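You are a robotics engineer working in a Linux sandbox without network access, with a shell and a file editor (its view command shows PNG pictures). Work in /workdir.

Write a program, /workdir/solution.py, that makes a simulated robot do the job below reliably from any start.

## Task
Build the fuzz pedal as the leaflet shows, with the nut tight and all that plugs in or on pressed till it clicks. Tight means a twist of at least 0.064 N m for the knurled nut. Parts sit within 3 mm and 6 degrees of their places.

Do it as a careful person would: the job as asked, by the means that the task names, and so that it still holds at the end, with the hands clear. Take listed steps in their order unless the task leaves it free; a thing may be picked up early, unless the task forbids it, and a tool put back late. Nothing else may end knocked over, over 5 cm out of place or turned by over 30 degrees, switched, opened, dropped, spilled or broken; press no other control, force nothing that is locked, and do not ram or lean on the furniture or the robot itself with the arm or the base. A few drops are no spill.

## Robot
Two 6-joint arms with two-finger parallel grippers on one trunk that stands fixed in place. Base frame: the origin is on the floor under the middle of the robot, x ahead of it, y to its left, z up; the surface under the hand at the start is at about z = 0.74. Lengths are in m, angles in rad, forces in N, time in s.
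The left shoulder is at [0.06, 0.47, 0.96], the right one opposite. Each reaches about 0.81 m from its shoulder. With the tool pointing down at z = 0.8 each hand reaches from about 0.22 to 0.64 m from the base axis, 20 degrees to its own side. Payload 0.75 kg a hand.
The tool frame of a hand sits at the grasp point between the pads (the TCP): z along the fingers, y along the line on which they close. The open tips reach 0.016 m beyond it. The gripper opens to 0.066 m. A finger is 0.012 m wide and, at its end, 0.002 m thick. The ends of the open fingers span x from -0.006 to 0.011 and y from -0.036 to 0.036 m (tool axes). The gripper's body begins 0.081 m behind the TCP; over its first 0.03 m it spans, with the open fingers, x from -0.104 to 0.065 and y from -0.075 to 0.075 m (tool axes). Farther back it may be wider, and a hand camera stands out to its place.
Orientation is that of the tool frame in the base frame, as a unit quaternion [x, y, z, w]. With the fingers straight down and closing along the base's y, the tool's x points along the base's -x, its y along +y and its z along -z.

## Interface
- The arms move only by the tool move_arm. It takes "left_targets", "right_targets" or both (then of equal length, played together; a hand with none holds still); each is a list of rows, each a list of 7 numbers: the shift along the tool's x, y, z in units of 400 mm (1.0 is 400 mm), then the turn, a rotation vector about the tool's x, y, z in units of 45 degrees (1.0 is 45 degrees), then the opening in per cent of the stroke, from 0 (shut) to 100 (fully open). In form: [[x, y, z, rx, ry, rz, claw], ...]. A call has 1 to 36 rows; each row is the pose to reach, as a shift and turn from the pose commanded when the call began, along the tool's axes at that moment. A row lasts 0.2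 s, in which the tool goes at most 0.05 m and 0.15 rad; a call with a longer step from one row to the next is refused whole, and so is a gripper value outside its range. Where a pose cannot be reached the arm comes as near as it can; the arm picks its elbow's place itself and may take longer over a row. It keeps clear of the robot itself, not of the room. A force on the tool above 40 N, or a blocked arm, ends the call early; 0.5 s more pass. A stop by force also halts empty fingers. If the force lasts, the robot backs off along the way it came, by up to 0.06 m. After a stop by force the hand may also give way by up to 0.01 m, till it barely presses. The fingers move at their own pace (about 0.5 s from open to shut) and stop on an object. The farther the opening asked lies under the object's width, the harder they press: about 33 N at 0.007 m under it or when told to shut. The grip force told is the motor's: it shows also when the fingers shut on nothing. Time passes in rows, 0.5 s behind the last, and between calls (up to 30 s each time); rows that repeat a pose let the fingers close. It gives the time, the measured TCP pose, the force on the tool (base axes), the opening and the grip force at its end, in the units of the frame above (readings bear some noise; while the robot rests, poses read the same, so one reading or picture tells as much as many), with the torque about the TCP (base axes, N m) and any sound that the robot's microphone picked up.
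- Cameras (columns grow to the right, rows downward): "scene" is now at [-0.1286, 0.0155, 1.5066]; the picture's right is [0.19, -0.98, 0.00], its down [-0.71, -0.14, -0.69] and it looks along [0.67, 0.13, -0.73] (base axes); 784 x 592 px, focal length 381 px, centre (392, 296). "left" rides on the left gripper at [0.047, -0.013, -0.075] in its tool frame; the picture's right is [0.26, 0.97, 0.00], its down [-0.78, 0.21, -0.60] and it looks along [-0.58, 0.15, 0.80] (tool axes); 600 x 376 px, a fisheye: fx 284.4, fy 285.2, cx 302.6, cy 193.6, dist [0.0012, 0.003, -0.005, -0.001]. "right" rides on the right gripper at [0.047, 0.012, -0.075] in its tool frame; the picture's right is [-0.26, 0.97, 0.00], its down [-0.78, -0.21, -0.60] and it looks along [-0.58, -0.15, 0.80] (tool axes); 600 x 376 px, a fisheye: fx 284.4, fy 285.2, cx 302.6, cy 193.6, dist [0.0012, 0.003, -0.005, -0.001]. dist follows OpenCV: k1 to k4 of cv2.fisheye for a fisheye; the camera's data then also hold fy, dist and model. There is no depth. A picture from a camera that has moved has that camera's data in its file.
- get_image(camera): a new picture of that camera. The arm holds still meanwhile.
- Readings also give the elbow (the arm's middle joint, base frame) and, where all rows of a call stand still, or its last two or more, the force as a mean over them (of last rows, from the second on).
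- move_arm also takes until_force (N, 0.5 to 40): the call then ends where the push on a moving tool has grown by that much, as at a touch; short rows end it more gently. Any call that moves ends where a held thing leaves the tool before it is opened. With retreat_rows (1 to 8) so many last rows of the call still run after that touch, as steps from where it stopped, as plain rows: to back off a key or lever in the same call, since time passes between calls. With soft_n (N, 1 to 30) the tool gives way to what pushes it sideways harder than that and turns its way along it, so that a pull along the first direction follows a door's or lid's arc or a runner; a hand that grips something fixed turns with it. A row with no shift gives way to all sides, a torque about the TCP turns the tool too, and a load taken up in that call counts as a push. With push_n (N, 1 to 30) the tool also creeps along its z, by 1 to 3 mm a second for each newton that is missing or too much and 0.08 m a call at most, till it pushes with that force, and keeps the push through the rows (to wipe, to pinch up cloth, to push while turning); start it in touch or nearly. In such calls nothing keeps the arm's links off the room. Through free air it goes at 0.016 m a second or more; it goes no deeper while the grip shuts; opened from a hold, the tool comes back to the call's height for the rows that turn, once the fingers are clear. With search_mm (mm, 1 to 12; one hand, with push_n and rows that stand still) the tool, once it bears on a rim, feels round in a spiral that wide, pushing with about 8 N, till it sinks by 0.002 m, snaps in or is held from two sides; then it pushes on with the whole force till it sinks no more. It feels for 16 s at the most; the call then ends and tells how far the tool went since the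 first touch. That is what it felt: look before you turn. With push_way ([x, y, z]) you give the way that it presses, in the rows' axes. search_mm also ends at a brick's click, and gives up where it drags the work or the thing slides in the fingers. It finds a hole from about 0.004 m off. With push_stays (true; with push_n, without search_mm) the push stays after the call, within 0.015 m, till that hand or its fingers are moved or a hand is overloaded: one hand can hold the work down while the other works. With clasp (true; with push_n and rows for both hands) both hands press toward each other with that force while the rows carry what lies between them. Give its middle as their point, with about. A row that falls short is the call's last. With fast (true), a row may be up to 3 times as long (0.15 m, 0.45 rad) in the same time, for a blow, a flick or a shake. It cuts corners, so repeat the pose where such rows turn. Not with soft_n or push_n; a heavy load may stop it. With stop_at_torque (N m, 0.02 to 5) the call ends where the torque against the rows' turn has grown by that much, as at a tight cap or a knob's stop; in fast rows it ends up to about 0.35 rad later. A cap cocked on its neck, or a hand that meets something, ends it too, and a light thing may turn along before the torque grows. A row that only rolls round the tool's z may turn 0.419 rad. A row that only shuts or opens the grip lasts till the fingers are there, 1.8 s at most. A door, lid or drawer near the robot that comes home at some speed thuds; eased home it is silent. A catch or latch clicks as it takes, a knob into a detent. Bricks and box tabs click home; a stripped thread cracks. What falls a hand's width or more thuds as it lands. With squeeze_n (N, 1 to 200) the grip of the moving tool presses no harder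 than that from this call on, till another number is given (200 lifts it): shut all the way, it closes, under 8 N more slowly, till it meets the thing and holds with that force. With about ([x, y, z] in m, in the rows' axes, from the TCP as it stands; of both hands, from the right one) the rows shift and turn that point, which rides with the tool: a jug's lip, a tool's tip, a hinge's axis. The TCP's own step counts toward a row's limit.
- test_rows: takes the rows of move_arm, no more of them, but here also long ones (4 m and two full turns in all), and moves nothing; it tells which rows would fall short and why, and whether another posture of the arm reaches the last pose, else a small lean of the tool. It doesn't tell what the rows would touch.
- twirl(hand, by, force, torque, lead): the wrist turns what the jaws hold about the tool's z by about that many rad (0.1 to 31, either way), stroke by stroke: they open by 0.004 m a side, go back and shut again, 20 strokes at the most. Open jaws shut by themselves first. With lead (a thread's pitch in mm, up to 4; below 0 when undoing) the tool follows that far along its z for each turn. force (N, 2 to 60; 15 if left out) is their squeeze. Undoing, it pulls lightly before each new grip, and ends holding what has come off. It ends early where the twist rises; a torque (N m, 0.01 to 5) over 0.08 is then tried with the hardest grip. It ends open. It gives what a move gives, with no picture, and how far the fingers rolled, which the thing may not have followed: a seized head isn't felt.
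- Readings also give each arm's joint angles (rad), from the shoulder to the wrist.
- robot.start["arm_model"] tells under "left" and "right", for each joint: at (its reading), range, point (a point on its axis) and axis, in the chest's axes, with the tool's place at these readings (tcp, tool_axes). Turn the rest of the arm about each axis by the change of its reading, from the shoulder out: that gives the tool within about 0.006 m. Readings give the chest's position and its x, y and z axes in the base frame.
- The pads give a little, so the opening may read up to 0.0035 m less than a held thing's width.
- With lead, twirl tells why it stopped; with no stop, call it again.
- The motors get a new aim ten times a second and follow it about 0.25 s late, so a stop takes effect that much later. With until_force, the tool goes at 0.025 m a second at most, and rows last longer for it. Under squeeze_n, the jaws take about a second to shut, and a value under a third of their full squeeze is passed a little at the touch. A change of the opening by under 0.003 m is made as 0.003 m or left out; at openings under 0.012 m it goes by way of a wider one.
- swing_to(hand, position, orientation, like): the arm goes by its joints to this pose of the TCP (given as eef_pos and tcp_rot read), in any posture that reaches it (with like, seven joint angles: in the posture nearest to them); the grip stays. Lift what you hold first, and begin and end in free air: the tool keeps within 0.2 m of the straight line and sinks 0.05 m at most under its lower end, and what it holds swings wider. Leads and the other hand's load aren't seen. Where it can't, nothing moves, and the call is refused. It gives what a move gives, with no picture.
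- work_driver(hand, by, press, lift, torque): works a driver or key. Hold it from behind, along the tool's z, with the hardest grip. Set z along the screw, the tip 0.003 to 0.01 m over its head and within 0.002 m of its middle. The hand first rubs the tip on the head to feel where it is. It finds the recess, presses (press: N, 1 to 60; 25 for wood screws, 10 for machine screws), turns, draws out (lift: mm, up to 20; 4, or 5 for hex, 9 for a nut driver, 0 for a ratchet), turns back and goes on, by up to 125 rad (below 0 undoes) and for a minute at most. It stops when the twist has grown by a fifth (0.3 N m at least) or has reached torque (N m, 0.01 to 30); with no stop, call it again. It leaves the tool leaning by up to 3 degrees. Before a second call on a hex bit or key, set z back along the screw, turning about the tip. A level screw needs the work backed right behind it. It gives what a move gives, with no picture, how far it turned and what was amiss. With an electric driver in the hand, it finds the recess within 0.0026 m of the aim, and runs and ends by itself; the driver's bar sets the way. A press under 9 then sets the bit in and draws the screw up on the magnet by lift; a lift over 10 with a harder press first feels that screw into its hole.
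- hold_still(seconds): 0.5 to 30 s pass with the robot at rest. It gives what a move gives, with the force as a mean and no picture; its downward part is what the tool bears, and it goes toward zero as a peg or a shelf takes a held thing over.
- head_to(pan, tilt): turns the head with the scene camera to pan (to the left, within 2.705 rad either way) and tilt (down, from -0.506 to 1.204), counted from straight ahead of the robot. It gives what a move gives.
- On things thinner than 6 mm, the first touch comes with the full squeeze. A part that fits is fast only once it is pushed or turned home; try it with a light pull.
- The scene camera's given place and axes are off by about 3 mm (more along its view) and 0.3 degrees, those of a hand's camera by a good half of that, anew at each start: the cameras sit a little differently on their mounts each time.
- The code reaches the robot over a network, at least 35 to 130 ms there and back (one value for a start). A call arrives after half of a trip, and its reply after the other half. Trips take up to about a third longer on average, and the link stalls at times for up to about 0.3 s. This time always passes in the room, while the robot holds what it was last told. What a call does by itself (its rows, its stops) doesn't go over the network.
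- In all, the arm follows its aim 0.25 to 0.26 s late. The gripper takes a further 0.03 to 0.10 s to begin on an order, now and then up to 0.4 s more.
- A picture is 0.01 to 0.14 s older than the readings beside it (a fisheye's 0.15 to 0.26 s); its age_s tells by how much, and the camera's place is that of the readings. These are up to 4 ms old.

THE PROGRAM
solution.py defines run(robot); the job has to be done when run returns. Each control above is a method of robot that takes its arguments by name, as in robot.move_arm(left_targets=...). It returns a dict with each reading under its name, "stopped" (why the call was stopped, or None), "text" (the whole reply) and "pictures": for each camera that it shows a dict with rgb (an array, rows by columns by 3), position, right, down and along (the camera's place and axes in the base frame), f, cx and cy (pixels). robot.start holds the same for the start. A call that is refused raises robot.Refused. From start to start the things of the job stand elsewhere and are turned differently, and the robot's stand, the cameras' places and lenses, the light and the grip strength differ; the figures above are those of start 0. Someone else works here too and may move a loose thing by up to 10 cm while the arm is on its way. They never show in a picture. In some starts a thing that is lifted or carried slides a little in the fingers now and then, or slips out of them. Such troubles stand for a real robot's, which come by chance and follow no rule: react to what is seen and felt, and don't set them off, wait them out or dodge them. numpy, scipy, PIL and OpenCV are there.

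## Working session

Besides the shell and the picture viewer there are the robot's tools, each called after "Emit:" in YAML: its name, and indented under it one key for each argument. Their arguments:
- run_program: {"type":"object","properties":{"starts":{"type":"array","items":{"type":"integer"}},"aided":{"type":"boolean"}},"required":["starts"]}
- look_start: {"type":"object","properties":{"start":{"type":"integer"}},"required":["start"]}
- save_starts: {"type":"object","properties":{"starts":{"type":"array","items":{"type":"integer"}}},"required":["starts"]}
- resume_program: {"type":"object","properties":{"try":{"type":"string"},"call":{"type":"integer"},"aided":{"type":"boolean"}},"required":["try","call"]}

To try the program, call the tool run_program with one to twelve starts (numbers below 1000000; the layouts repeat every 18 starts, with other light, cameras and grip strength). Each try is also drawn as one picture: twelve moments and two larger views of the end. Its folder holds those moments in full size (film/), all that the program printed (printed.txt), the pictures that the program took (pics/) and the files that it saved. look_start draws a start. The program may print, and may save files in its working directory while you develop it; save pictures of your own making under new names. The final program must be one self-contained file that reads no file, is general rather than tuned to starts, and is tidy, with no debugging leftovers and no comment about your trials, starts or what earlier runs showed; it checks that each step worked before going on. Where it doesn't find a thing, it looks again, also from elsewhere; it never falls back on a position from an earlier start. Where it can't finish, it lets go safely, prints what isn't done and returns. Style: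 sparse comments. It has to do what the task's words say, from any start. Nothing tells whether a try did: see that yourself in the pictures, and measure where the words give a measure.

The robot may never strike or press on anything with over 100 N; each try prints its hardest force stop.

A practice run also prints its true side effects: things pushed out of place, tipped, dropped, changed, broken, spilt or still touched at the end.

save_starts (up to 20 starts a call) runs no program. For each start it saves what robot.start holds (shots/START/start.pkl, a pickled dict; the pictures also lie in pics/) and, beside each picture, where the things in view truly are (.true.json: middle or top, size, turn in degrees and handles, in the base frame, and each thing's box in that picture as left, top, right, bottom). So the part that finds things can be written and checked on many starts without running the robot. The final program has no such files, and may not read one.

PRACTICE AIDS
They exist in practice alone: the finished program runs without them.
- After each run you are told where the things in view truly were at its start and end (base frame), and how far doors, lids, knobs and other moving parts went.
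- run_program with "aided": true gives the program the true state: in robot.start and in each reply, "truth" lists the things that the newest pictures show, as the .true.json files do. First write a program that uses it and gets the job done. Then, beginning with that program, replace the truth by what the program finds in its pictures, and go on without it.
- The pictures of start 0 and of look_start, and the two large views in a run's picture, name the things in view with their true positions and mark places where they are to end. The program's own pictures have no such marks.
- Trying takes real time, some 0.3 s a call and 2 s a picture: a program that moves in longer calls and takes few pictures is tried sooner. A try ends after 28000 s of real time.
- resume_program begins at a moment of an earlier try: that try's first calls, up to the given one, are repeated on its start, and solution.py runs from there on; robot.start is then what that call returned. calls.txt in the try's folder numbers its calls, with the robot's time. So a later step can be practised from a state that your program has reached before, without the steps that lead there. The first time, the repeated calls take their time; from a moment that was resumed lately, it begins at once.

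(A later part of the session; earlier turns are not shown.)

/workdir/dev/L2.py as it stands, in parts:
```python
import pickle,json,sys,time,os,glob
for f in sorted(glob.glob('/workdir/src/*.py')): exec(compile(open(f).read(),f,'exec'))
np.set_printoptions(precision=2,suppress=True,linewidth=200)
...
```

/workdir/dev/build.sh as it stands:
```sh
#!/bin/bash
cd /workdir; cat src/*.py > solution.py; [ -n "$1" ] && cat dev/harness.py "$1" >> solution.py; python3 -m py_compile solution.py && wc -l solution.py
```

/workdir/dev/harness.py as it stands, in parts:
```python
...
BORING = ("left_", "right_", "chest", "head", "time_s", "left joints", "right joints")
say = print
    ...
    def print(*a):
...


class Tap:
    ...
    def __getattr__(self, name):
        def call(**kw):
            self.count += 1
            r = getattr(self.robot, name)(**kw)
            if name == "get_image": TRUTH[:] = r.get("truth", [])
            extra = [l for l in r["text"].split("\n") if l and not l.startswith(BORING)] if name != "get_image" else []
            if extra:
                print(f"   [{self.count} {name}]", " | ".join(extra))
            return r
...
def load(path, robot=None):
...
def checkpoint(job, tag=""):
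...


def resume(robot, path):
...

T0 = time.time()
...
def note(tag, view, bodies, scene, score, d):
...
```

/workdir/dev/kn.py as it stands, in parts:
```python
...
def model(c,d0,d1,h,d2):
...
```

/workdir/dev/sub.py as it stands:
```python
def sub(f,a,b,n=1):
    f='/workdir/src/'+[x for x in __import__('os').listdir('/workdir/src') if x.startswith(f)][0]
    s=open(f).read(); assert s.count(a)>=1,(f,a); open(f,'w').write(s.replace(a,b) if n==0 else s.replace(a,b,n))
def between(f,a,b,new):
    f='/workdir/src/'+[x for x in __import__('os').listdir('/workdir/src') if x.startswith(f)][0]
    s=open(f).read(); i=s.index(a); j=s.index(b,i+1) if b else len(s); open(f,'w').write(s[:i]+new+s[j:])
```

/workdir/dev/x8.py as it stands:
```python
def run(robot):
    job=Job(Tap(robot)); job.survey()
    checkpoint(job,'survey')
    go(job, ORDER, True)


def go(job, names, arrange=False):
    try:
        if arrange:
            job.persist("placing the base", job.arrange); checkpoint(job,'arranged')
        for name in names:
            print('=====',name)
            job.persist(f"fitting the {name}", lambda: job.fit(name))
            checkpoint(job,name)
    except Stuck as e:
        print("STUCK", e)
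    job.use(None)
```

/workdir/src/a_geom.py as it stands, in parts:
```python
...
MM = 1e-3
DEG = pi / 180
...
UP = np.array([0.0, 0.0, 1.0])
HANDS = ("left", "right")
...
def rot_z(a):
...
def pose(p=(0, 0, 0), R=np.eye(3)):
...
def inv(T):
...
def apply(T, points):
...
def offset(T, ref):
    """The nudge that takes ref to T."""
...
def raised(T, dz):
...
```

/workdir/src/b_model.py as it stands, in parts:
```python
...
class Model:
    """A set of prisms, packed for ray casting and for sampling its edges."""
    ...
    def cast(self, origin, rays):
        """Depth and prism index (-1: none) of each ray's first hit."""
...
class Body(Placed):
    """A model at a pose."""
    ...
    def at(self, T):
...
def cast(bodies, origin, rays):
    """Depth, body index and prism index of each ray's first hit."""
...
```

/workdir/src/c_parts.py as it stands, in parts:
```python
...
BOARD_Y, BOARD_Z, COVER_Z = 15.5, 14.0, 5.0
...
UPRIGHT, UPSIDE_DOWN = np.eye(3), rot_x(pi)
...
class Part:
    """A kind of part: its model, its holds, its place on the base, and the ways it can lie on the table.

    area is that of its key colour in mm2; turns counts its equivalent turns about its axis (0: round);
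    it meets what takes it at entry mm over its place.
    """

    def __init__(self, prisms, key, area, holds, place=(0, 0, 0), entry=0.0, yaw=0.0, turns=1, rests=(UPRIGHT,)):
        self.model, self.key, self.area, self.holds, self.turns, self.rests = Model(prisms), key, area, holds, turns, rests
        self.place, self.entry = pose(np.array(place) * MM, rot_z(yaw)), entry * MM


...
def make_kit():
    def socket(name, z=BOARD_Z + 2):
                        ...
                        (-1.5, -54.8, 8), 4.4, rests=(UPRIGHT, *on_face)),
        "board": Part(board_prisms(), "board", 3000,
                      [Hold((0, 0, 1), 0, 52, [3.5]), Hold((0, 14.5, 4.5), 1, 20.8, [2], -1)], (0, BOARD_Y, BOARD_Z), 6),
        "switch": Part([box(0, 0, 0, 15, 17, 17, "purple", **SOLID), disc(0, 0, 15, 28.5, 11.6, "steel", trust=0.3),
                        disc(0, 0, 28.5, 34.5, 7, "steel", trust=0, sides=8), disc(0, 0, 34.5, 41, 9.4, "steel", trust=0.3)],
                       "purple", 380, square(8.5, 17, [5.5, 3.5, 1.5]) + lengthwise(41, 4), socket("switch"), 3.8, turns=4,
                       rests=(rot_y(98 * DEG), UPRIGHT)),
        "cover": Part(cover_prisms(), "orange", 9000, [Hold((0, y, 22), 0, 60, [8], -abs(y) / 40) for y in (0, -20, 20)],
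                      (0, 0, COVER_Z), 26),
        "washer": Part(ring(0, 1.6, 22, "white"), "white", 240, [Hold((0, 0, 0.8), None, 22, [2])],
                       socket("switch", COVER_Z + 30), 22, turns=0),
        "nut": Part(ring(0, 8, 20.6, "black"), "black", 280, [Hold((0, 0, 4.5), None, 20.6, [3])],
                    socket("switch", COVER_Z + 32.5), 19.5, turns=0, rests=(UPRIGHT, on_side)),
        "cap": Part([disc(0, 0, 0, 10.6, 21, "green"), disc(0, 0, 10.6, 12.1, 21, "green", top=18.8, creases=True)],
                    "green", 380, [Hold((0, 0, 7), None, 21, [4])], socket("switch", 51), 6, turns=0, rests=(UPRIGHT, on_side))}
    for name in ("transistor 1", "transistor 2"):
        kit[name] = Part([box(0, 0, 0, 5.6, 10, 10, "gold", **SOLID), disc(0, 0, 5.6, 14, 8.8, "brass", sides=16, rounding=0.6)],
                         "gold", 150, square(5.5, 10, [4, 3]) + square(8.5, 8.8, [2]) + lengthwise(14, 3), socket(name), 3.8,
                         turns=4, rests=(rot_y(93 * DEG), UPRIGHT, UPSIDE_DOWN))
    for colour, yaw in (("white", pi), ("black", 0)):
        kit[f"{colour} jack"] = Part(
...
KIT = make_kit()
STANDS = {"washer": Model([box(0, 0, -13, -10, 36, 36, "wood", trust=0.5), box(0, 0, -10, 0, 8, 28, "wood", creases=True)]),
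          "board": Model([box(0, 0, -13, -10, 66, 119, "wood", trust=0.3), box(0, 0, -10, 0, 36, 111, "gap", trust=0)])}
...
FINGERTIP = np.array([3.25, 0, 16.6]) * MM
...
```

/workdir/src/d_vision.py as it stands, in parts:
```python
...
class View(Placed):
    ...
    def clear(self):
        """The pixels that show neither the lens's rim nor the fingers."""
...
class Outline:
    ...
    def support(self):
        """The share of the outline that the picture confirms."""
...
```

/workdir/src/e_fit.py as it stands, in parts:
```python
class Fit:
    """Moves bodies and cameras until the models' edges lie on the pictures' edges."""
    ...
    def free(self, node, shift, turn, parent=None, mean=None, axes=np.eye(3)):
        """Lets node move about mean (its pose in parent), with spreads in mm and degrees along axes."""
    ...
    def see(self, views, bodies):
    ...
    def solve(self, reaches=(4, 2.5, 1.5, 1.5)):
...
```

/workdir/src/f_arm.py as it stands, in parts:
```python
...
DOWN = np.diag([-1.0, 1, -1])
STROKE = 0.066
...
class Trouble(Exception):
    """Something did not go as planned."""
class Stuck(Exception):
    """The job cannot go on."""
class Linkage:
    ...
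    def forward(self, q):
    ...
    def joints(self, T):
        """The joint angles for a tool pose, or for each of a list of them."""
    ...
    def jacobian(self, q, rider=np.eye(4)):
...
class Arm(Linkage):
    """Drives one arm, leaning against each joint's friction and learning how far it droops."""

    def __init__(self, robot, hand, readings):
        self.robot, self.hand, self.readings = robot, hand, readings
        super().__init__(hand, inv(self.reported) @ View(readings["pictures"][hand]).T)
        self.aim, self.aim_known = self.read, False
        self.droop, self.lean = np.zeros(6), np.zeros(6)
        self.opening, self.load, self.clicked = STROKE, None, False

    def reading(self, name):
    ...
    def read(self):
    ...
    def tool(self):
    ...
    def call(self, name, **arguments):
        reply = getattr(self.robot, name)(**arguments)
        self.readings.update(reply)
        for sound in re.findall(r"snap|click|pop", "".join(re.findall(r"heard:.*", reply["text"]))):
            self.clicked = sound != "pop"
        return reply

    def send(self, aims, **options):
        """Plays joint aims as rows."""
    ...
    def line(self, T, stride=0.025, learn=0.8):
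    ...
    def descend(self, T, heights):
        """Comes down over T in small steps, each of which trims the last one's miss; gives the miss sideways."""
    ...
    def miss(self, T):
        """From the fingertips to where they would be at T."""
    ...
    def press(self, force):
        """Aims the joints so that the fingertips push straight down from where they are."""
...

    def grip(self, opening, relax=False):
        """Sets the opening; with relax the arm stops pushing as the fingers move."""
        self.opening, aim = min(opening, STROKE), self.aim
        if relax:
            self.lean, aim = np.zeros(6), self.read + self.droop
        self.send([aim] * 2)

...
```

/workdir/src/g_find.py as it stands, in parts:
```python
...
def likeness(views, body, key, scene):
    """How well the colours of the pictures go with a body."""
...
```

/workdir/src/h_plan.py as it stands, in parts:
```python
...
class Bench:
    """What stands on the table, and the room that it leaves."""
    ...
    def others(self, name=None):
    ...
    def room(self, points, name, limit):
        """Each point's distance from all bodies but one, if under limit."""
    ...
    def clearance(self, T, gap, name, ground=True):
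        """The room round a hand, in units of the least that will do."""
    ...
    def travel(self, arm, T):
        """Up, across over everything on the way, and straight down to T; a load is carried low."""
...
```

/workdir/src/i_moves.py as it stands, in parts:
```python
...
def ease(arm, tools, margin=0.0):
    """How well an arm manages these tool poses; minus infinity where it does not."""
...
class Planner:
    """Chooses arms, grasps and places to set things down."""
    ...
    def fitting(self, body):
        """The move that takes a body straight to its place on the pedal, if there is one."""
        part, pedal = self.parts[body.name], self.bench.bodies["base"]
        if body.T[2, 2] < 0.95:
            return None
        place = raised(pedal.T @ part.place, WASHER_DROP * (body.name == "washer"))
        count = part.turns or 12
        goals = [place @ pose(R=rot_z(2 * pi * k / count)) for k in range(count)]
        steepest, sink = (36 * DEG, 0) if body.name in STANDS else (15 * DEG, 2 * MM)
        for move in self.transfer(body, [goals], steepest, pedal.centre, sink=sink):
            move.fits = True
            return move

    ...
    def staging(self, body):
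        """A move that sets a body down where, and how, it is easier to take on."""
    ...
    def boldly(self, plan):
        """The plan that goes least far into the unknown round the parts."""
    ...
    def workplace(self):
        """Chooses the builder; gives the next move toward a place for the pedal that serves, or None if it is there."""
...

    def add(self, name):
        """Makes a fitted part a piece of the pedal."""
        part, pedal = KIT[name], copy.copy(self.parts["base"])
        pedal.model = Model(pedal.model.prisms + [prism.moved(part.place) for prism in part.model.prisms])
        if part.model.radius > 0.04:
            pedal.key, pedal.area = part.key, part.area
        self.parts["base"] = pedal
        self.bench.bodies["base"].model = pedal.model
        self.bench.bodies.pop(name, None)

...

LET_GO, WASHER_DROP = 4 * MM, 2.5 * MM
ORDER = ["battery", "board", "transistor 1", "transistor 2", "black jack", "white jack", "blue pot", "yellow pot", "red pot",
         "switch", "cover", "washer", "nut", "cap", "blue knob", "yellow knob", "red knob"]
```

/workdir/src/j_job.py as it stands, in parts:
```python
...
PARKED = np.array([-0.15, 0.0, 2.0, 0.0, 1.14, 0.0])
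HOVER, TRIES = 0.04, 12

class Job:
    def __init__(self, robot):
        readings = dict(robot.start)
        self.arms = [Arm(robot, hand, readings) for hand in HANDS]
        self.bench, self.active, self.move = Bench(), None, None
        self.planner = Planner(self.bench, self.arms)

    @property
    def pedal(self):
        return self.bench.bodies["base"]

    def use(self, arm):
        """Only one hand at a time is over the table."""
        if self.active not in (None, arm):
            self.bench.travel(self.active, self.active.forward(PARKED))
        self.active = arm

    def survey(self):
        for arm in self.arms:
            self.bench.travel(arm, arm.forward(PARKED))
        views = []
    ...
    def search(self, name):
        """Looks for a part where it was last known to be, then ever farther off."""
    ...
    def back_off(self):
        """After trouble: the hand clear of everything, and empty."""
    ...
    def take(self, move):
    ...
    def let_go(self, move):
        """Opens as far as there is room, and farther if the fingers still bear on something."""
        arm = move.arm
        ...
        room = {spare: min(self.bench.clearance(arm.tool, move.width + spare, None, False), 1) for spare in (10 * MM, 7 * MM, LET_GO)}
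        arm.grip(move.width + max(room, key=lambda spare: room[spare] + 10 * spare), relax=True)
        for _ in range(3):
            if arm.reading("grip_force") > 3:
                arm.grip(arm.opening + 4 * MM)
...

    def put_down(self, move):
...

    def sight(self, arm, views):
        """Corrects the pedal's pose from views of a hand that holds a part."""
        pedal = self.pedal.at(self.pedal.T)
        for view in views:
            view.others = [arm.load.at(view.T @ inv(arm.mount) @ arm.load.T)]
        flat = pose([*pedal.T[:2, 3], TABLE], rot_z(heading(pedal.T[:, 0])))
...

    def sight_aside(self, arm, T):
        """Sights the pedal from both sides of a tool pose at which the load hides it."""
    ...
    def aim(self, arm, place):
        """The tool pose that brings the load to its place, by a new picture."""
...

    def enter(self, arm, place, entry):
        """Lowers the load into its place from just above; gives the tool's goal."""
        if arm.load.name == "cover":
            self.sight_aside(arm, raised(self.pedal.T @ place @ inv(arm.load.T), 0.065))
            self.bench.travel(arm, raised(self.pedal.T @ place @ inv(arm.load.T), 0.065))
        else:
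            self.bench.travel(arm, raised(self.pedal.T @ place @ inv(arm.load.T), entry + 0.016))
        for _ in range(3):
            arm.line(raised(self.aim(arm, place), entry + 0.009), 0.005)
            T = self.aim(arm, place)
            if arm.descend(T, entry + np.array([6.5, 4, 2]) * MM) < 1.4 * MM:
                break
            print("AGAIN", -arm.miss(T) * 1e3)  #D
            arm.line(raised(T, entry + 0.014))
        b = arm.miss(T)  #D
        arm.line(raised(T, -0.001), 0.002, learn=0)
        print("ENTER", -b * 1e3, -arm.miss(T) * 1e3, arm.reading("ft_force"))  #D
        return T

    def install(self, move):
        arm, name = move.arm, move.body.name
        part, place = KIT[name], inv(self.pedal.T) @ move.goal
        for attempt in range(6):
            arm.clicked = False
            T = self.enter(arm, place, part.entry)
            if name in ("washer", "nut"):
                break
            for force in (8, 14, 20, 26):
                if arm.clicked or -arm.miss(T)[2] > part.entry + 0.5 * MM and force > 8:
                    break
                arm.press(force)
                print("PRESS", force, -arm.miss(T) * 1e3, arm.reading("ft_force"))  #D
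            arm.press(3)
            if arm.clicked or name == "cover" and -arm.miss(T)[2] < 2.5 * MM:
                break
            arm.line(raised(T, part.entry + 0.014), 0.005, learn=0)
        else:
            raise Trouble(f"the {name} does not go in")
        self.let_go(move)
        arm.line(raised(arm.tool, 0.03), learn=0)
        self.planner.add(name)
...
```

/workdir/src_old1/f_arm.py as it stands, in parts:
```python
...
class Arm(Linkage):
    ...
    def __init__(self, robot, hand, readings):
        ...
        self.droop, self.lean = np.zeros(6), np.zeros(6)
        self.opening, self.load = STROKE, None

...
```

```bash
cd /workdir && export OMP_NUM_THREADS=1 && cp -r src src_bak1 && python3 - <<'E'
exec(open('/workdir/dev/sub.py').read())
# parts
sub('c','''    it meets what takes it at entry mm over its place.
    """

    def __init__(self, prisms, key, area, holds, place=(0, 0, 0), entry=0.0, yaw=0.0, turns=1, rests=(UPRIGHT,)):
        self.model, self.key, self.area, self.holds, self.turns, self.rests = Model(prisms), key, area, holds, turns, rests
        self.place, self.entry = pose(np.array(place) * MM, rot_z(yaw)), entry * MM
''','''    it is let go drop mm over its place, and meets what takes it entry mm over that.
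    """

    def __init__(self, prisms, key, area, holds, place=(0, 0, 0), entry=0.0, yaw=0.0, turns=1, rests=(UPRIGHT,),
                 drop=0.0, clicks=True):
        self.model, self.key, self.area, self.holds, self.turns, self.rests = Model(prisms), key, area, holds, turns, rests
        self.place, self.entry, self.drop, self.clicks = pose(np.array(place) * MM, rot_z(yaw)), entry * MM, drop * MM, clicks
''')
sub('c','(0, 0, COVER_Z), 26),','(0, 0, COVER_Z), 26, clicks=False),')
sub('c','socket("switch", COVER_Z + 30), 22, turns=0),','socket("switch", COVER_Z + 30), 20, turns=0, drop=2.5, clicks=False),')
sub('c','socket("switch", COVER_Z + 32.5), 19.5, turns=0, rests=(UPRIGHT, on_side)),','socket("switch", COVER_Z + 33), 9.5, turns=0, rests=(UPRIGHT, on_side), drop=9.5, clicks=False),')
sub('h','WASHER_DROP * (body.name == "washer")','part.drop')
sub('h','LET_GO, WASHER_DROP = 4 * MM, 2.5 * MM','LET_GO = 4 * MM')
sub('h','''        steepest, sink = (36 * DEG, 0) if body.name in STANDS else (15 * DEG, 2 * MM)''','''        steepest, sink = (36 * DEG, 0) if body.name in STANDS else (15 * DEG, 2 * MM)''')
# arm
sub('f','''    def __init__(self, robot, hand, readings):
        self.robot, self.hand, self.readings = robot, hand, readings
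''','''    def __init__(self, robot, hand, readings, sounds):
        self.robot, self.hand, self.readings, self.sounds = robot, hand, readings, sounds
''')
sub('f','self.opening, self.load, self.clicked = STROKE, None, False','self.opening, self.load = STROKE, None')
sub('f','''        for sound in re.findall(r"snap|click|pop", "".join(re.findall(r"heard:.*", reply["text"]))):
            self.clicked = sound != "pop"
''','''        self.sounds += re.findall(r"\\w+", " ".join(re.findall(r"heard:(.*)", reply["text"])))
''')
between('f','    def grip(self','',"""    def relax(self):
        \"\"\"Stops pushing, where the hand is.\"\"\"
        self.lean = np.zeros(6)
        self.send([self.read + self.droop] * 2)

    def grip(self, opening):
        self.opening = min(opening, STROKE)
        self.send([self.aim] * 2)

    def roll(self, angle):
        \"\"\"Turns the fingertips clockwise on the spot, by the wrist alone; gives the twist that this takes.\"\"\"
        start, aims = self.read + self.offsets, []
        centre = apply(self.forward(start), FINGERTIP)
        for share in np.linspace(0, 1, int(angle / 0.13) + 2)[1:]:
            q = start + np.eye(6)[5] * self.side * angle * share
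            q[3:5] += np.linalg.solve(self.jacobian(q, pose(FINGERTIP))[:2, 3:5], (centre - apply(self.forward(q), FINGERTIP))[:2])
            aims.append(self.aim + q - start)
        self.send(aims + aims[-1:] * 3)
        return -self.reading("moment") @ self.tool[:3, 2]

    def look(self):
        return self.view(self.call("get_image", camera=self.hand)["pictures"][self.hand], self.read, self.gap)

""")
# job
sub('j','''        readings = dict(robot.start)
        self.arms = [Arm(robot, hand, readings) for hand in HANDS]
        self.bench, self.active, self.move = Bench(), None, None
        self.planner = Planner(self.bench, self.arms)
''','''        readings, self.sounds = dict(robot.start), []
        self.arms = [Arm(robot, hand, readings, self.sounds) for hand in HANDS]
        self.bench, self.active, self.move, self.troubled = Bench(), None, None, False
        self.planner = Planner(self.bench, self.arms)
        self.fitted, self.turned, self.twists, self.tight = [], 0.0, [], False
''')
sub('j','''    def use(self, arm):''','''    @property
    def unlatched(self):
        """How many fitted parts are not clicked in, going by the snaps and pops heard."""
        return sum(KIT[name].clicks for name in self.fitted) - self.sounds.count("snap") + self.sounds.count("pop")

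    def use(self, arm):''')
sub('j','''        arm.grip(move.width + max(room, key=lambda spare: room[spare] + 10 * spare), relax=True)
''','''        arm.relax()
        arm.grip(move.width + max(room, key=lambda spare: room[spare] + 10 * spare))
''')
sub('j','''    def sight(self, arm, views):
        """Corrects the pedal's pose from views of a hand that holds a part."""
        pedal = self.pedal.at(self.pedal.T)
        for view in views:
''','''    def sight(self, arm, views):
        """Corrects the pedal's pose from close views."""
        pedal = self.pedal.at(self.pedal.T)
        for view in views if arm.load else ():
''')
between('j','    def enter(self','',"""    def enter(self, arm, place, entry):
        \"\"\"Lowers the load into its place from just above; gives the tool's goal, and whether it got past the rim.\"\"\"
        if arm.load.name == "cover":
            self.sight_aside(arm, raised(self.pedal.T @ place @ inv(arm.load.T), 0.065))
            self.bench.travel(arm, raised(self.pedal.T @ place @ inv(arm.load.T), 0.065))
        else:
            self.bench.travel(arm, raised(self.pedal.T @ place @ inv(arm.load.T), entry + 0.016))
        for _ in range(3):
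            arm.line(raised(self.aim(arm, place), entry + 0.009), 0.005)
            T = self.aim(arm, place)
            if arm.descend(T, entry + np.array([6.5, 4, 2]) * MM) < 1.4 * MM:
                break
            print("AGAIN", -arm.miss(T) * 1e3)  #D
            arm.line(raised(T, entry + 0.014))
        print("ABOVE", -arm.miss(T) * 1e3)  #D
        for height in np.linspace(entry, -1 * MM, int(entry / (4.5 * MM)) + 2)[1:]:
            arm.line(raised(T, height), 0.002, learn=0)
            print("ENTER", round(height * 1e3, 1), -arm.miss(T) * 1e3, arm.reading("ft_force"))  #D
            if -arm.miss(T)[2] > max(height + 3 * MM, 5.5 * MM):
                return T, False
        return T, True

    def seat(self, arm, T, part):
        \"\"\"Presses the load home; tells whether it is down, and has clicked if it is of that kind.\"\"\"
        if part.drop:
            return -arm.miss(T)[2] < 3 * MM
        snaps = self.sounds.count("snap")
        for force, highest in ((8, 1.0), (14, part.entry + 0.5 * MM), (20, 3.5 * MM), (26, 3.5 * MM)):
            height = -arm.miss(T)[2]
            if height > highest or (self.unlatched < 0 if part.clicks else height < 1.5 * MM):
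                break
            arm.press(force)
            print("PRESS", force, -arm.miss(T) * 1e3, arm.reading("ft_force"))  #D
        down = -arm.miss(T)[2] < 3 * MM
        arm.press(3)
        return self.unlatched < 0 or down and (not part.clicks or self.sounds.count("snap") > snaps)

    def install(self, move):
        arm, name = move.arm, move.body.name
        part, place = KIT[name], inv(self.pedal.T) @ move.goal
        for _ in range(8):
            T, entered = self.enter(arm, place, part.entry)
            if entered and self.seat(arm, T, part):
                break
            arm.line(raised(T, part.entry + 0.014), 0.005, learn=0)
        else:
            raise Trouble(f"the {name} does not go in")
        self.let_go(move)
        arm.line(raised(arm.tool, 0.03), learn=0)
        arm.grip(min(move.width + 0.025, STROKE))
        self.check(arm, name)
        self.fitted.append(name)
        if name != "nut":
            self.planner.add(name)

    def check(self, arm, name, lift=0.0):
        \"\"\"Looks at a part on the pedal; gives how far over its place it sits.\"\"\"
        part, view = KIT[name], arm.look()
        body = Body(name, part.model, raised(self.pedal.T @ part.place, lift or 6 * MM * (name == "nut")))
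        if name != "cover":
            view.others = [body]
            self.sight(arm, [view])
            view.others, body.T = [], raised(self.pedal.T @ part.place, lift or 6 * MM * (name == "nut"))
        scene = self.bench.others()
        fit = Fit(scene).free(body, [0.5, 0.5, 2], [1, 1, 2]).see([view], [body]).solve((5, 3, 1.5))
        off = offset(body.T, self.pedal.T @ part.place)
        note("check", view, [body], scene, fit.support(), off)  #D
        print("    likeness", round(likeness([view], body, part.key, scene), 2))  #D
        return off[2]

    def push(self, name):
        \"\"\"Presses on a fitted part with shut fingertips, if it can be got at.\"\"\"
        spot = KIT["blue pot" if name == "board" else name].place[:3, 3] * [1, 1, 0]
        depth, prism = self.pedal.model.cast(spot + 0.1 * UP, -UP[None])
        if self.pedal.model.prisms[prism[0]].colour == "orange":
            return
        spot = spot + (0.1 - depth[0]) * UP
        arm, turn = self.planner.fingertip(apply(self.pedal.T, spot))
        self.use(arm)
        arm.opening = 0.03
        self.bench.travel(arm, pose(apply(self.pedal.T, spot) + 0.025 * UP - turn @ FINGERTIP, turn))
        self.sight(arm, [arm.look()])
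        T, arm.opening = pose(apply(self.pedal.T, spot) - turn @ FINGERTIP, turn), 0.0
        arm.line(raised(T, 0.012))
        arm.descend(T, np.array([8, 5, 2, -1]) * MM)
        for force in (8, 14, 20, 24):
            if self.unlatched > 0 and -arm.miss(T)[2] > -4 * MM:
                arm.press(force)
                print("PUSH", name, force, -arm.miss(T) * 1e3, arm.reading("ft_force"))  #D
        arm.press(3)
        arm.line(raised(arm.tool, 0.025), learn=0)

    def mend(self):
        \"\"\"Presses the fitted parts, the nearest to the last one first, till all are clicked in again.\"\"\"
        last = KIT[self.fitted[-1]].place[:2, 3]
        for name in sorted(reversed(self.fitted), key=lambda name: np.linalg.norm(KIT[name].place[:2, 3] - last)):
            if self.unlatched > 0 and KIT[name].clicks:
                self.push(name)
        return self.unlatched <= 0

    def screw(self):
        \"\"\"Gives the nut one stroke; tells whether the twist has risen to tight.\"\"\"
        def grasp(height):
            tip = apply(self.pedal.T, KIT["nut"].place[:3, 3]) + height * UP
            q = arm.joints(pose(tip + FINGERTIP[2] * UP, DOWN))
            turn = arm.forward(np.r_[q[:5], -arm.side * NUT_STROKE / 2])[:3, :3]
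            return pose(tip - turn @ FINGERTIP, turn)

        arm = self.planner.builder
        self.use(arm)
        arm.opening = 0.031
        self.bench.travel(arm, grasp(0.032))
        height = self.check(arm, "nut", max(6 * MM - self.turned / (2 * pi) * 0.9 * MM, 0.1 * MM))
        T = grasp(np.clip(height, 0, 6 * MM) + 2.5 * MM)
        arm.line(raised(T, 0.017))
        arm.descend(T, np.array([12, 8, 5, 2, 0]) * MM)
        arm.grip(0)
        print("NUT", round(self.turned / 2 / pi, 2), round(height * 1e3, 1), "gap", arm.gap, -arm.miss(T) * 1e3)  #D
        try:
            if abs(arm.gap - 0.0195) > 2.5 * MM:
                raise Trouble("the nut is not in the fingers")
            arm.press(6)
            angle, rises = 0.0, [0.0]
            while angle < NUT_STROKE - 0.05 and not self.tight:
                step = min(3 * DEG if rises[-1] > 0.055 else 15 * DEG if self.turned > 9 * pi else 70 * DEG, NUT_STROKE - angle)
                twist = arm.roll(step)
                angle, self.turned = angle + step, self.turned + step
                rises.append(twist - np.median(self.twists[:24] + [twist]))
                self.twists.append(twist)
                self.tight = len(rises) > 4 and np.mean(rises[-4:]) > 0.08 and min(rises[-4:]) > 0.04
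            print("   twists", np.array(self.twists[-len(rises) + 1:]), -arm.miss(T) * 1e3, arm.gap)  #D
        finally:
            arm.relax()
            arm.grip(0.031)
        arm.line(raised(arm.tool, 0.025), learn=0)
        return self.tight

    def recover(self):
        if self.troubled:
            self.back_off()
            self.troubled = False
        for lost in list(self.bench.missing):
            self.search(lost)

    def persist(self, what, step, tries=12):
        \"\"\"Repeats a step till it says that it is done, and recovers from trouble in between.\"\"\"
        for _ in range(tries):
            try:
                self.recover()
                if step():
                    return
            except Trouble as trouble:
                print(f"Trouble with {what}: {trouble}")
                self.troubled = True
        raise Stuck(f"{what} keeps failing")

    def arrange(self):
        move = self.planner.workplace()
        if move:
            self.take(move)
            self.put_down(move)
        return not move or move.body.name == "base"

    def fit(self, name):
        body = self.bench.bodies[name]
        move = self.planner.boldly(lambda: self.planner.fitting(body) or self.planner.staging(body))
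        if not move:
            raise Stuck(f"no hand can take the {name}")
        self.take(move)
        if move.fits:
            self.install(move)
        else:
            self.put_down(move)
        return move.fits

    def build(self, names=ORDER):
        if not self.bench.bodies:
            self.survey()
            checkpoint(self, "survey")  #D
        if not self.fitted:
            self.persist("placing the base", self.arrange)
            checkpoint(self, "arranged")  #D
        for name in names:
            print("=====", name)  #D
            self.persist(f"fitting the {name}", lambda: self.fit(name))
            if name == "nut":
                checkpoint(self, "nut on")  #D
                self.persist("tightening the nut", self.screw, 14)
                self.planner.add(name)
            self.persist("pressing all parts home", self.mend, 3)
            checkpoint(self, name)  #D

    def leave(self):
        self.troubled = bool(self.active and self.active.load) or self.troubled
        self.bench.missing.clear()
        self.persist("clearing the hands", lambda: self.use(None) is None, 3)


def run(robot):
    job = Job(robot)
    job = Job(Tap(robot))  #D
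    try:
        job.build()
    except (Stuck, Trouble) as problem:
        print(f"Not done: {problem}. Still to fit: {', '.join(name for name in ORDER if name not in job.fitted) or 'nothing'}.")
    job.leave()
""")
sub('j','HOVER, TRIES = 0.04, 12','HOVER, NUT_STROKE = 0.04, 1.5 * pi')
sub('h','''    def add(self, name):''','''    def fingertip(self, spot):
        """The arm and the hand's turn with which shut fingertips best press on a spot."""
        tools = np.array([pose(spot - R @ FINGERTIP, R) for R in (rot_z(a * DEG) @ DOWN for a in range(0, 360, 15))])
        rooms = np.array([min(self.bench.clearance(raised(T, 1.5 * MM), 0, None), 3) for T in tools])
        merits = np.array([ease(arm, tools) + rooms + (arm is self.builder) for arm in self.arms])
        k, i = np.unravel_index(merits.argmax(), merits.shape)
        return self.arms[k], tools[i, :3, :3]

    def add(self, name):''')
s=open('dev/harness.py').read()
s=s.replace('''if l and not l.startswith(BORING)] if name != "get_image" else []''','''if l and not l.startswith(BORING) and (name != "get_image" or "heard" in l)]''')
open('dev/harness.py','w').write(s)
E
echo "" > dev/x8.py; dev/build.sh dev/x8.py; grep -n "TRIES\|clicked\|relax=" src/*.py
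```

```text
1973 solution.py
src/f_arm.py:109:        self.opening, self.load, self.clicked = STROKE, None, False
src/f_arm.py:134:            self.clicked = sound != "pop"
src/f_arm.py:206:    def grip(self, opening, relax=False):
src/j_job.py:13:HOVER, TRIES = 0.04, 12
src/j_job.py:179:        arm.grip(move.width + max(room, key=lambda spare: room[spare] + 10 * spare), relax=True)
src/j_job.py:263:            arm.clicked = False
src/j_job.py:268:                if arm.clicked or -arm.miss(T)[2] > part.entry + 0.5 * MM and force > 8:
src/j_job.py:273:            if arm.clicked or name == "cover" and -arm.miss(T)[2] < 2.5 * MM:
src/j_job.py:285:        for _ in range(TRIES):Traceback (most recent call last):
  File "<stdin>", line 20, in <module>
  File "<string>", line 3, in sub
AssertionError: ('/workdir/src/h_plan.py', 'WASHER_DROP * (body.name == "washer")')
```

```bash
cd /workdir && ls -t /tmp/bash_jobs.*/ | head -3; d=$(ls -td /tmp/bash_jobs.*/* | sed -n 2p); ls $d; grep -l "def fingertip" -r /tmp/bash_jobs.* 2>/dev/null | head
```

```text
e3784444deb1
__pycache__
cache
dev
pics
runs
shots
solution.py
src
src_bak1
src_old1
start0
```

```bash
cd /workdir && export OMP_NUM_THREADS=1 && cat > dev/sub.py <<'E'
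import glob as _g
def _find(a):
    fs=[f for f in sorted(_g.glob('/workdir/src/*.py')) if a in open(f).read()]
    if len(fs)!=1: print('!!! MATCH',len(fs),repr(a[:90])); return None
    return fs[0]
def sub(a,b,n=1):
    f=_find(a)
    if f:
        s=open(f).read()
        if n and s.count(a)>1: print('!!! several',repr(a[:80]))
        open(f,'w').write(s.replace(a,b) if n==0 else s.replace(a,b,n))
def between(a,b,new):
    f=_find(a)
    if f:
        s=open(f).read(); i=s.index(a); j=s.index(b,i+1) if b else len(s); open(f,'w').write(s[:i]+new+s[j:])
E
cat > dev/p1.py <<'E'
exec(open('/workdir/dev/sub.py').read())
sub('WASHER_DROP * (body.name == "washer")','part.drop')
sub('LET_GO, WASHER_DROP = 4 * MM, 2.5 * MM','LET_GO = 4 * MM')
sub('''    def __init__(self, robot, hand, readings):
        self.robot, self.hand, self.readings = robot, hand, readings
''','''    def __init__(self, robot, hand, readings, sounds):
        self.robot, self.hand, self.readings, self.sounds = robot, hand, readings, sounds
''')
sub('self.opening, self.load, self.clicked = STROKE, None, False','self.opening, self.load = STROKE, None')
sub('''        for sound in re.findall(r"snap|click|pop", "".join(re.findall(r"heard:.*", reply["text"]))):
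            self.clicked = sound != "pop"
''','''        self.sounds += re.findall(r"\\w+", " ".join(re.findall(r"heard:(.*)", reply["text"])))
''')
between('    def grip(self','',"""    def relax(self):
        \"\"\"Stops pushing, where the hand is.\"\"\"
        self.lean = np.zeros(6)
        self.send([self.read + self.droop] * 2)

    def grip(self, opening):
        self.opening = min(opening, STROKE)
        self.send([self.aim] * 2)

    def roll(self, angle):
        \"\"\"Turns the fingertips clockwise on the spot, by the wrist alone; gives the twist that this takes.\"\"\"
        start, aims = self.read + self.offsets, []
        centre = apply(self.forward(start), FINGERTIP)
        for share in np.linspace(0, 1, int(angle / 0.13) + 2)[1:]:
            q = start + np.eye(6)[5] * self.side * angle * share
            q[3:5] += np.linalg.solve(self.jacobian(q, pose(FINGERTIP))[:2, 3:5], (centre - apply(self.forward(q), FINGERTIP))[:2])
            aims.append(self.aim + q - start)
        self.send(aims + aims[-1:] * 3)
        return -self.reading("moment") @ self.tool[:3, 2]

    def look(self):
        return self.view(self.call("get_image", camera=self.hand)["pictures"][self.hand], self.read, self.gap)

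""")
sub('''        readings = dict(robot.start)
        self.arms = [Arm(robot, hand, readings) for hand in HANDS]
        self.bench, self.active, self.move = Bench(), None, None
        self.planner = Planner(self.bench, self.arms)
''','''        readings, self.sounds = dict(robot.start), []
        self.arms = [Arm(robot, hand, readings, self.sounds) for hand in HANDS]
        self.bench, self.active, self.move, self.troubled = Bench(), None, None, False
        self.planner = Planner(self.bench, self.arms)
        self.fitted, self.turned, self.twists, self.tight = [], 0.0, [], False
''')
sub('''    def use(self, arm):''','''    @property
    def unlatched(self):
        """How many fitted parts are not clicked in, going by the snaps and pops heard."""
        return sum(KIT[name].clicks for name in self.fitted) - self.sounds.count("snap") + self.sounds.count("pop")

    def use(self, arm):''')
sub('''        arm.grip(move.width + max(room, key=lambda spare: room[spare] + 10 * spare), relax=True)
''','''        arm.relax()
        arm.grip(move.width + max(room, key=lambda spare: room[spare] + 10 * spare))
''')
sub('''        """Corrects the pedal's pose from views of a hand that holds a part."""
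        pedal = self.pedal.at(self.pedal.T)
        for view in views:
''','''        """Corrects the pedal's pose from close views."""
        pedal = self.pedal.at(self.pedal.T)
        for view in views if arm.load else ():
''')
sub('HOVER, TRIES = 0.04, 12','HOVER, NUT_STROKE = 0.04, 1.5 * pi')
sub('''    def add(self, name):''','''    def fingertip(self, spot):
        """The arm and the hand's turn with which shut fingertips best press on a spot."""
        tools = np.array([pose(spot - R @ FINGERTIP, R) for R in (rot_z(a * DEG) @ DOWN for a in range(0, 360, 15))])
        rooms = np.array([min(self.bench.clearance(raised(T, 1.5 * MM), 0, None), 3) for T in tools])
        merits = np.array([ease(arm, tools) + rooms + (arm is self.builder) for arm in self.arms])
        k, i = np.unravel_index(merits.argmax(), merits.shape)
        return self.arms[k], tools[i, :3, :3]

    def add(self, name):''')
between('    def enter(self','','')
s=open('dev/harness.py').read()
s=s.replace('''if l and not l.startswith(BORING)] if name != "get_image" else []''','''if l and not l.startswith(BORING) and (name != "get_image" or "heard" in l)]''')
open('dev/harness.py','w').write(s)
E
python3 dev/p1.py; cat >> src/j_job.py <<'E'
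    def enter(self, arm, place, entry):
        """Lowers the load into its place from just above; gives the tool's goal, and whether it got past the rim."""
        if arm.load.name == "cover":
            self.sight_aside(arm, raised(self.pedal.T @ place @ inv(arm.load.T), 0.065))
            self.bench.travel(arm, raised(self.pedal.T @ place @ inv(arm.load.T), 0.065))
        else:
            self.bench.travel(arm, raised(self.pedal.T @ place @ inv(arm.load.T), entry + 0.016))
        for _ in range(3):
            arm.line(raised(self.aim(arm, place), entry + 0.009), 0.005)
            T = self.aim(arm, place)
            if arm.descend(T, entry + np.array([6.5, 4, 2]) * MM) < 1.4 * MM:
                break
            print("AGAIN", -arm.miss(T) * 1e3)  #D
            arm.line(raised(T, entry + 0.014))
        print("ABOVE", -arm.miss(T) * 1e3)  #D
        for height in np.linspace(entry, -1 * MM, int(entry / (4.5 * MM)) + 2)[1:]:
            arm.line(raised(T, height), 0.002, learn=0)
            print("ENTER", round(height * 1e3, 1), -arm.miss(T) * 1e3, arm.reading("ft_force"))  #D
            if -arm.miss(T)[2] > max(height + 3 * MM, 5.5 * MM):
                return T, False
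        return T, True

    def seat(self, arm, T, part):
        """Presses the load home; tells whether it is down, and has clicked if it is of that kind."""
        if part.drop:
            return -arm.miss(T)[2] < 3 * MM
        snaps = self.sounds.count("snap")
        for force, highest in ((8, 1.0), (14, part.entry + 0.5 * MM), (20, 3.5 * MM), (26, 3.5 * MM)):
            height = -arm.miss(T)[2]
            if height > highest or (self.unlatched < 0 if part.clicks else height < 1.5 * MM):
                break
            arm.press(force)
            print("PRESS", force, -arm.miss(T) * 1e3, arm.reading("ft_force"))  #D
        down = -arm.miss(T)[2] < 3 * MM
        arm.press(3)
        return self.unlatched < 0 or down and (not part.clicks or self.sounds.count("snap") > snaps)

    def install(self, move):
        arm, name = move.arm, move.body.name
        part, place = KIT[name], inv(self.pedal.T) @ move.goal
        for _ in range(8):
            T, entered = self.enter(arm, place, part.entry)
            if entered and self.seat(arm, T, part):
                break
            arm.line(raised(T, part.entry + 0.014), 0.005, learn=0)
        else:
            raise Trouble(f"the {name} does not go in")
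        self.let_go(move)
        arm.line(raised(arm.tool, 0.03), learn=0)
        arm.grip(move.width + 0.025)
        self.check(arm, name, 6 * MM * (name == "nut"))
        self.fitted.append(name)
        if name != "nut":
            self.planner.add(name)

    def check(self, arm, name, lift):
        """Looks at a part that should sit by lift over its place; gives how far over it it does."""
        part, view = KIT[name], arm.look()
        body = Body(name, part.model, raised(self.pedal.T @ part.place, lift))
        if name != "cover":
            view.others = [body]
            self.sight(arm, [view])
            view.others, body.T = [], raised(self.pedal.T @ part.place, lift)
        scene = self.bench.others()
        fit = Fit(scene).free(body, [0.5, 0.5, 2], [1, 1, 2]).see([view], [body]).solve((5, 3, 1.5))
        off = offset(body.T, self.pedal.T @ part.place)
        note("check", view, [body], scene, fit.support(), off)  #D
        print("    likeness", round(likeness([view], body, part.key, scene), 2))  #D
        return off[2]

    def push(self, name):
        """Presses on a fitted part with shut fingertips, if it can be got at."""
        spot = KIT["blue pot" if name == "board" else name].place[:3, 3] * [1, 1, 0]
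        depth, prism = self.pedal.model.cast(spot + 0.1 * UP, -UP[None])
        if self.pedal.model.prisms[prism[0]].colour == "orange":
            return
        spot = spot + (0.1 - depth[0]) * UP
        arm, turn = self.planner.fingertip(apply(self.pedal.T, spot))
        self.use(arm)
        arm.opening = 0.03
        self.bench.travel(arm, pose(apply(self.pedal.T, spot) + 0.025 * UP - turn @ FINGERTIP, turn))
        self.sight(arm, [arm.look()])
        T, arm.opening = pose(apply(self.pedal.T, spot) - turn @ FINGERTIP, turn), 0.0
        arm.line(raised(T, 0.012))
        arm.descend(T, np.array([8, 5, 2, -1]) * MM)
        for force in (8, 14, 20, 24):
            if self.unlatched > 0 and -arm.miss(T)[2] > -4 * MM:
                arm.press(force)
                print("PUSH", name, force, -arm.miss(T) * 1e3, arm.reading("ft_force"))  #D
        arm.press(3)
        arm.line(raised(arm.tool, 0.025), learn=0)

    def mend(self):
        """Presses the fitted parts, the nearest to the last one first, till all are clicked in again."""
        last = KIT[self.fitted[-1]].place[:2, 3]
        for name in sorted(reversed(self.fitted), key=lambda name: np.linalg.norm(KIT[name].place[:2, 3] - last)):
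            if self.unlatched > 0 and KIT[name].clicks:
                self.push(name)
        return self.unlatched <= 0

    def screw(self):
        """Gives the nut one stroke; tells whether the twist has risen to tight."""
        def grasp(height):
            tip = apply(self.pedal.T, KIT["nut"].place[:3, 3]) + height * UP
            q = arm.joints(pose(tip + FINGERTIP[2] * UP, DOWN))
            turn = arm.forward(np.r_[q[:5], -arm.side * NUT_STROKE / 2])[:3, :3]
            return pose(tip - turn @ FINGERTIP, turn)

        arm = self.planner.builder
        self.use(arm)
        arm.opening = 0.031
        self.bench.travel(arm, grasp(0.032))
        height = self.check(arm, "nut", max(6 * MM - self.turned / (2 * pi) * 0.9 * MM, 0))
        T = grasp(np.clip(height, 0, 6 * MM) + 2.5 * MM)
        arm.line(raised(T, 0.017))
        arm.descend(T, np.array([12, 8, 5, 2, 0]) * MM)
        arm.grip(0)
        print("NUT", round(self.turned / 2 / pi, 2), round(height * 1e3, 1), "gap", arm.gap, -arm.miss(T) * 1e3)  #D
        try:
            if abs(arm.gap - 0.0195) > 2.5 * MM:
                raise Trouble("the nut is not in the fingers")
            arm.press(6)
            angle, rises = 0.0, [0.0]
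            while angle < NUT_STROKE - 0.05 and not self.tight:
                step = min(3 * DEG if rises[-1] > 0.055 else 15 * DEG if self.turned > 9 * pi else 70 * DEG, NUT_STROKE - angle)
                twist = arm.roll(step)
                angle, self.turned = angle + step, self.turned + step
                rises.append(twist - np.median(self.twists[:24] + [twist]))
                self.twists.append(twist)
                self.tight = len(rises) > 4 and np.mean(rises[-4:]) > 0.08 and min(rises[-4:]) > 0.04
            print("   twists", np.array(self.twists[-len(rises) + 1:]), -arm.miss(T) * 1e3, arm.gap)  #D
        finally:
            arm.relax()
            arm.grip(0.031)
        arm.line(raised(arm.tool, 0.025), learn=0)
        return self.tight

    def recover(self):
        if self.troubled:
            self.back_off()
            self.troubled = False
        for lost in list(self.bench.missing):
            self.search(lost)

    def persist(self, what, step, tries=12):
        """Repeats a step till it says that it is done, and recovers from trouble in between."""
        for _ in range(tries):
            try:
                self.recover()
                if step():
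                    return
            except Trouble as trouble:
                print(f"Trouble with {what}: {trouble}")
                self.troubled = True
        raise Stuck(f"{what} keeps failing")

    def arrange(self):
        move = self.planner.workplace()
        if move:
            self.take(move)
            self.put_down(move)
        return not move or move.body.name == "base"

    def fit(self, name):
        body = self.bench.bodies[name]
        move = self.planner.boldly(lambda: self.planner.fitting(body) or self.planner.staging(body))
        if not move:
            raise Stuck(f"no hand can take the {name}")
        self.take(move)
        if move.fits:
            self.install(move)
        else:
            self.put_down(move)
        return move.fits

    def build(self):
        if not self.bench.bodies:  #D
            self.survey()
            checkpoint(self, "survey")  #D
        if not self.fitted:  #D
            self.persist("placing the base", self.arrange)
            checkpoint(self, "arranged")  #D
        for name in ORDER:
            if name in self.fitted and (name != "nut" or self.tight): continue  #D
            print("=====", name)  #D
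            if name not in self.fitted:  #D
                self.persist(f"fitting the {name}", lambda: self.fit(name))
            if name == "nut":
                checkpoint(self, "nut on")  #D
                self.persist("tightening the nut", self.screw, 14)
                self.planner.add(name)
            self.persist("pressing all parts home", self.mend, 3)
            checkpoint(self, name)  #D
            if name == LAST: break  #D

    def leave(self):
        self.troubled = bool(self.active and self.active.load) or self.troubled
        self.bench.missing.clear()
        self.persist("clearing the hands", lambda: self.use(None) is None, 3)


def run(robot):
    job = Job(robot)
    job = start(robot)  #D
    try:
        job.build()
    except (Stuck, Trouble) as problem:
        print(f"Not done: {problem}. Still to fit: {', '.join(name for name in ORDER if name not in job.fitted) or 'nothing'}.")
    job.leave()
    finish(job)  #D
E
cat > dev/x8.py <<'E'
LAST = None


def start(robot):
    return Job(Tap(robot))


def finish(job):
    say(f"fitted {len(job.fitted)} unlatched {job.unlatched} pops {job.sounds.count('pop')} tight {job.tight} real {time.time() - T0:.0f}")
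E
cat > dev/rs.sh <<'E'
#!/bin/bash
# rs.sh RUNDIRPREFIX CALL [LASTPART]
cd /workdir; R=$(ls -d runs/$1*); (cat dev/x8.py; cat <<EOT
LAST='$3'
def start(robot):
    job=resume(robot,'/workdir/$R/ck$2.pkl'); job.planner.parts.update({k:v for k,v in KIT.items() if k!='base'})
    for b in job.bench.others('base'):
        if b.name in KIT: b.model=KIT[b.name].model
    return job
EOT
) > dev/x9.py; dev/build.sh dev/x9.py
E
(cat dev/x8.py; cat <<'E'
def start(robot):
    job=resume(robot,'/workdir/runs/035_start14/ck623.pkl'); job.planner.parts.update({k:v for k,v in KIT.items() if k!='base'})
    for b in job.bench.others('base'):
        if b.name in KIT: b.model=KIT[b.name].model
    job.sounds=['snap']*10; job.troubled=False; job.fitted=ORDER[:12]; job.turned,job.twists,job.tight=0.0,[],False
    for a in job.arms: a.sounds=job.sounds
    return job
E
) > dev/x9.py; dev/build.sh dev/x9.py
```

```text
2150 solution.py
```

Emit:
resume_program:
  try: "035_start14"
  call: 623
  aided: true

```text
start 14: the program crashed; ended at 1004 s after 0 calls; force stops 0; side effects: none; picture: runs/046_start14/film.png
truly, at the start (base frame, m): pedal base middle [0.448, -0.029, 0.75], turned -95.0 degrees; pedal cover middle [0.45, -0.141, 0.755], turned -92.0 degrees; switch washer middle [0.509, -0.262, 0.754], turned -95.0 degrees; circuit board middle [0.476, 0.102, 0.756], turned -90.0 degrees; pedal battery middle [0.286, 0.044, 0.748], turned -92.0 degrees; transistor middle [0.531, 0.194, 0.745], turned 131.0 degrees; transistor middle [0.61, 0.267, 0.745], turned 57.0 degrees; white jack socket middle [0.515, 0.037, 0.747], turned -37.0 degrees; black jack socket middle [0.577, -0.106, 0.747], turned -117.0 degrees; red potentiometer middle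 [0.33, 0.216, 0.748], turned -110.0 degrees; yellow potentiometer middle [0.349, 0.061, 0.748], turned 174.0 degrees; blue potentiometer middle [0.38, 0.16, 0.748], turned -167.0 degrees; foot switch middle [0.337, -0.152, 0.748], turned -78.0 degrees; knurled nut middle [0.341, -0.257, 0.744], turned 126.0 degrees; red knob middle [0.453, -0.27, 0.748], turned -64.0 degrees; yellow knob middle [0.356, -0.205, 0.748], turned -82.0 degrees
truly, at the end (base frame, m): pedal base middle [0.426, -0.075, 0.75], turned 66.0 degrees; pedal cover middle [0.426, -0.074, 0.76], turned 66.0 degrees; switch washer middle [0.445, -0.083, 0.776], turned -147.0 degrees; red potentiometer middle [0.371, -0.065, 0.773], turned -115.0 degrees; yellow potentiometer middle [0.382, -0.04, 0.773], turned -114.0 degrees; blue potentiometer middle [0.398, -0.062, 0.773], turned 66.0 degrees; foot switch middle [0.446, -0.084, 0.777], turned 67.0 degrees; knurled nut middle [0.341, -0.257, 0.744], turned 126.0 degrees; red knob middle [0.453, -0.27, 0.748], turned -64.0 degrees; yellow knob middle [0.356, -0.205, 0.748], turned -82.0 degrees; blue knob middle [0.594, 0.069, 0.748], turned 138.0 degrees; switch topper middle [0.274, -0.199, 0.746], turned -34.0 degrees; thumb nut middle [0.424, 0.602, 0.906], turned -90.0 degrees; guard cage middle [0.424, 0.67, 0.857], turned -90.0 degrees; valve shield middle [0.424, 0.67, 0.838], turned -90.0 degrees; parts rest middle [0.479, 0.094, 0.746], turned -89.0 degrees
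Traceback (most recent call last):
  File "solution.py", line 2011, in run
    job = Job(robot)
  File "solution.py", line 1581, in __init__
    self.arms = [Arm(robot, hand, readings, self.sounds) for hand in HANDS]
                 ~~~^^^^^^^^^^^^^^^^^^^^^^^^^^^^^^^^^^^^
  File "solution.py", line 792, in __init__
    super().__init__(hand, inv(self.reported) @ View(readings["pictures"][hand]).T)
                                                     ~~~~~~~~~~~~~~~~~~~~^^^^^^
KeyError: 'left'
```

```bash
cd /workdir && cat > dev/lg.sh <<'E'
#!/bin/bash
# lg.sh RUN [from-pattern] : compact log
f=$(ls -d /workdir/runs/$1*)/log.txt
sed -n "/${2:-.}/,/${3:-ZZZZ}/p" $f | grep -v "inspect True\|sight base\|load on\|^gap\|^let go" | sed 's/  */ /g; s/\[ /[/g; s/ move_arm//' | cut -c1-${W:-150}
E
chmod +x dev/lg.sh; dev/lg.sh 046; cat runs/046*/printed.txt | tail -5
```

```text
                 ~~~^^^^^^^^^^^^^^^^^^^^^^^^^^^^^^^^^^^^
  File "solution.py", line 792, in __init__
    super().__init__(hand, inv(self.reported) @ View(readings["pictures"][hand]).T)
                                                     ~~~~~~~~~~~~~~~~~~~~^^^^^^
KeyError: 'left'
```

```bash
cd /workdir && python3 - <<'E'
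exec(open('/workdir/dev/sub.py').read())
sub('''    job = start(robot)  #D
''','')
E
cat > dev/build.sh <<'E'
#!/bin/bash
cd /workdir; cat src/*.py | sed 's/^    job = Job(robot)$/    job = start(robot)/' > solution.py; cat dev/harness.py "${1:-dev/x8.py}" >> solution.py; python3 -m py_compile solution.py && wc -l solution.py
E
dev/build.sh dev/x9.py
```

```text
2149 solution.py
```

Emit:
resume_program:
  try: "035_start14"
  call: 623
  aided: true

```text
start 14: the program ran to its end; ended at 1649 s after 408 calls; force stops 0; side effects: none; picture: runs/047_start14/film.png
truly, at the start (base frame, m): pedal base middle [0.448, -0.029, 0.75], turned -95.0 degrees; pedal cover middle [0.45, -0.141, 0.755], turned -92.0 degrees; switch washer middle [0.509, -0.262, 0.754], turned -95.0 degrees; circuit board middle [0.476, 0.102, 0.756], turned -90.0 degrees; pedal battery middle [0.286, 0.044, 0.748], turned -92.0 degrees; transistor middle [0.531, 0.194, 0.745], turned 131.0 degrees; transistor middle [0.61, 0.267, 0.745], turned 57.0 degrees; white jack socket middle [0.515, 0.037, 0.747], turned -37.0 degrees; black jack socket middle [0.577, -0.106, 0.747], turned -117.0 degrees; red potentiometer middle [0.33, 0.216, 0.748], turned -110.0 degrees; yellow potentiometer middle [0.349, 0.061, 0.748], turned 174.0 degrees; blue potentiometer middle [0.38, 0.16, 0.748], turned -167.0 degrees; foot switch middle [0.337, -0.152, 0.748], turned -78.0 degrees; knurled nut middle [0.341, -0.257, 0.744], turned 126.0 degrees; red knob middle [0.453, -0.27, 0.748], turned -64.0 degrees; yellow knob middle [0.356, -0.205, 0.748], turned -82.0 degrees
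truly, at the end (base frame, m): pedal base middle [0.425, -0.075, 0.75], turned 66.0 degrees; pedal cover middle [0.425, -0.074, 0.76], turned 67.0 degrees; switch washer middle [0.446, -0.083, 0.776], turned -159.0 degrees; yellow potentiometer middle [0.381, -0.04, 0.773], turned -114.0 degrees; blue potentiometer middle [0.398, -0.062, 0.773], turned 66.0 degrees; foot switch middle [0.445, -0.084, 0.777], turned 66.0 degrees; knurled nut middle [0.445, -0.084, 0.782], turned -145.0 degrees; red knob middle [0.37, -0.065, 0.785], turned 64.0 degrees; yellow knob middle [0.381, -0.04, 0.785], turned 71.0 degrees; blue knob middle [0.398, -0.062, 0.785], turned 68.0 degrees; switch topper middle [0.445, -0.084, 0.797], turned 41.0 degrees; black block middle [0.409, -0.463, 0.795], turned -90.0 degrees; guard cage middle [0.424, 0.67, 0.857], turned -90.0 degrees; red block middle [0.337, -0.535, 0.783], turned -86.0 degrees; teal block middle [0.409, -0.535, 0.77], turned -94.0 degrees; valve shield middle [0.424, 0.67, 0.838], turned -90.0 degrees
fitted 17 unlatched 0 pops 1 tight True real 273
```

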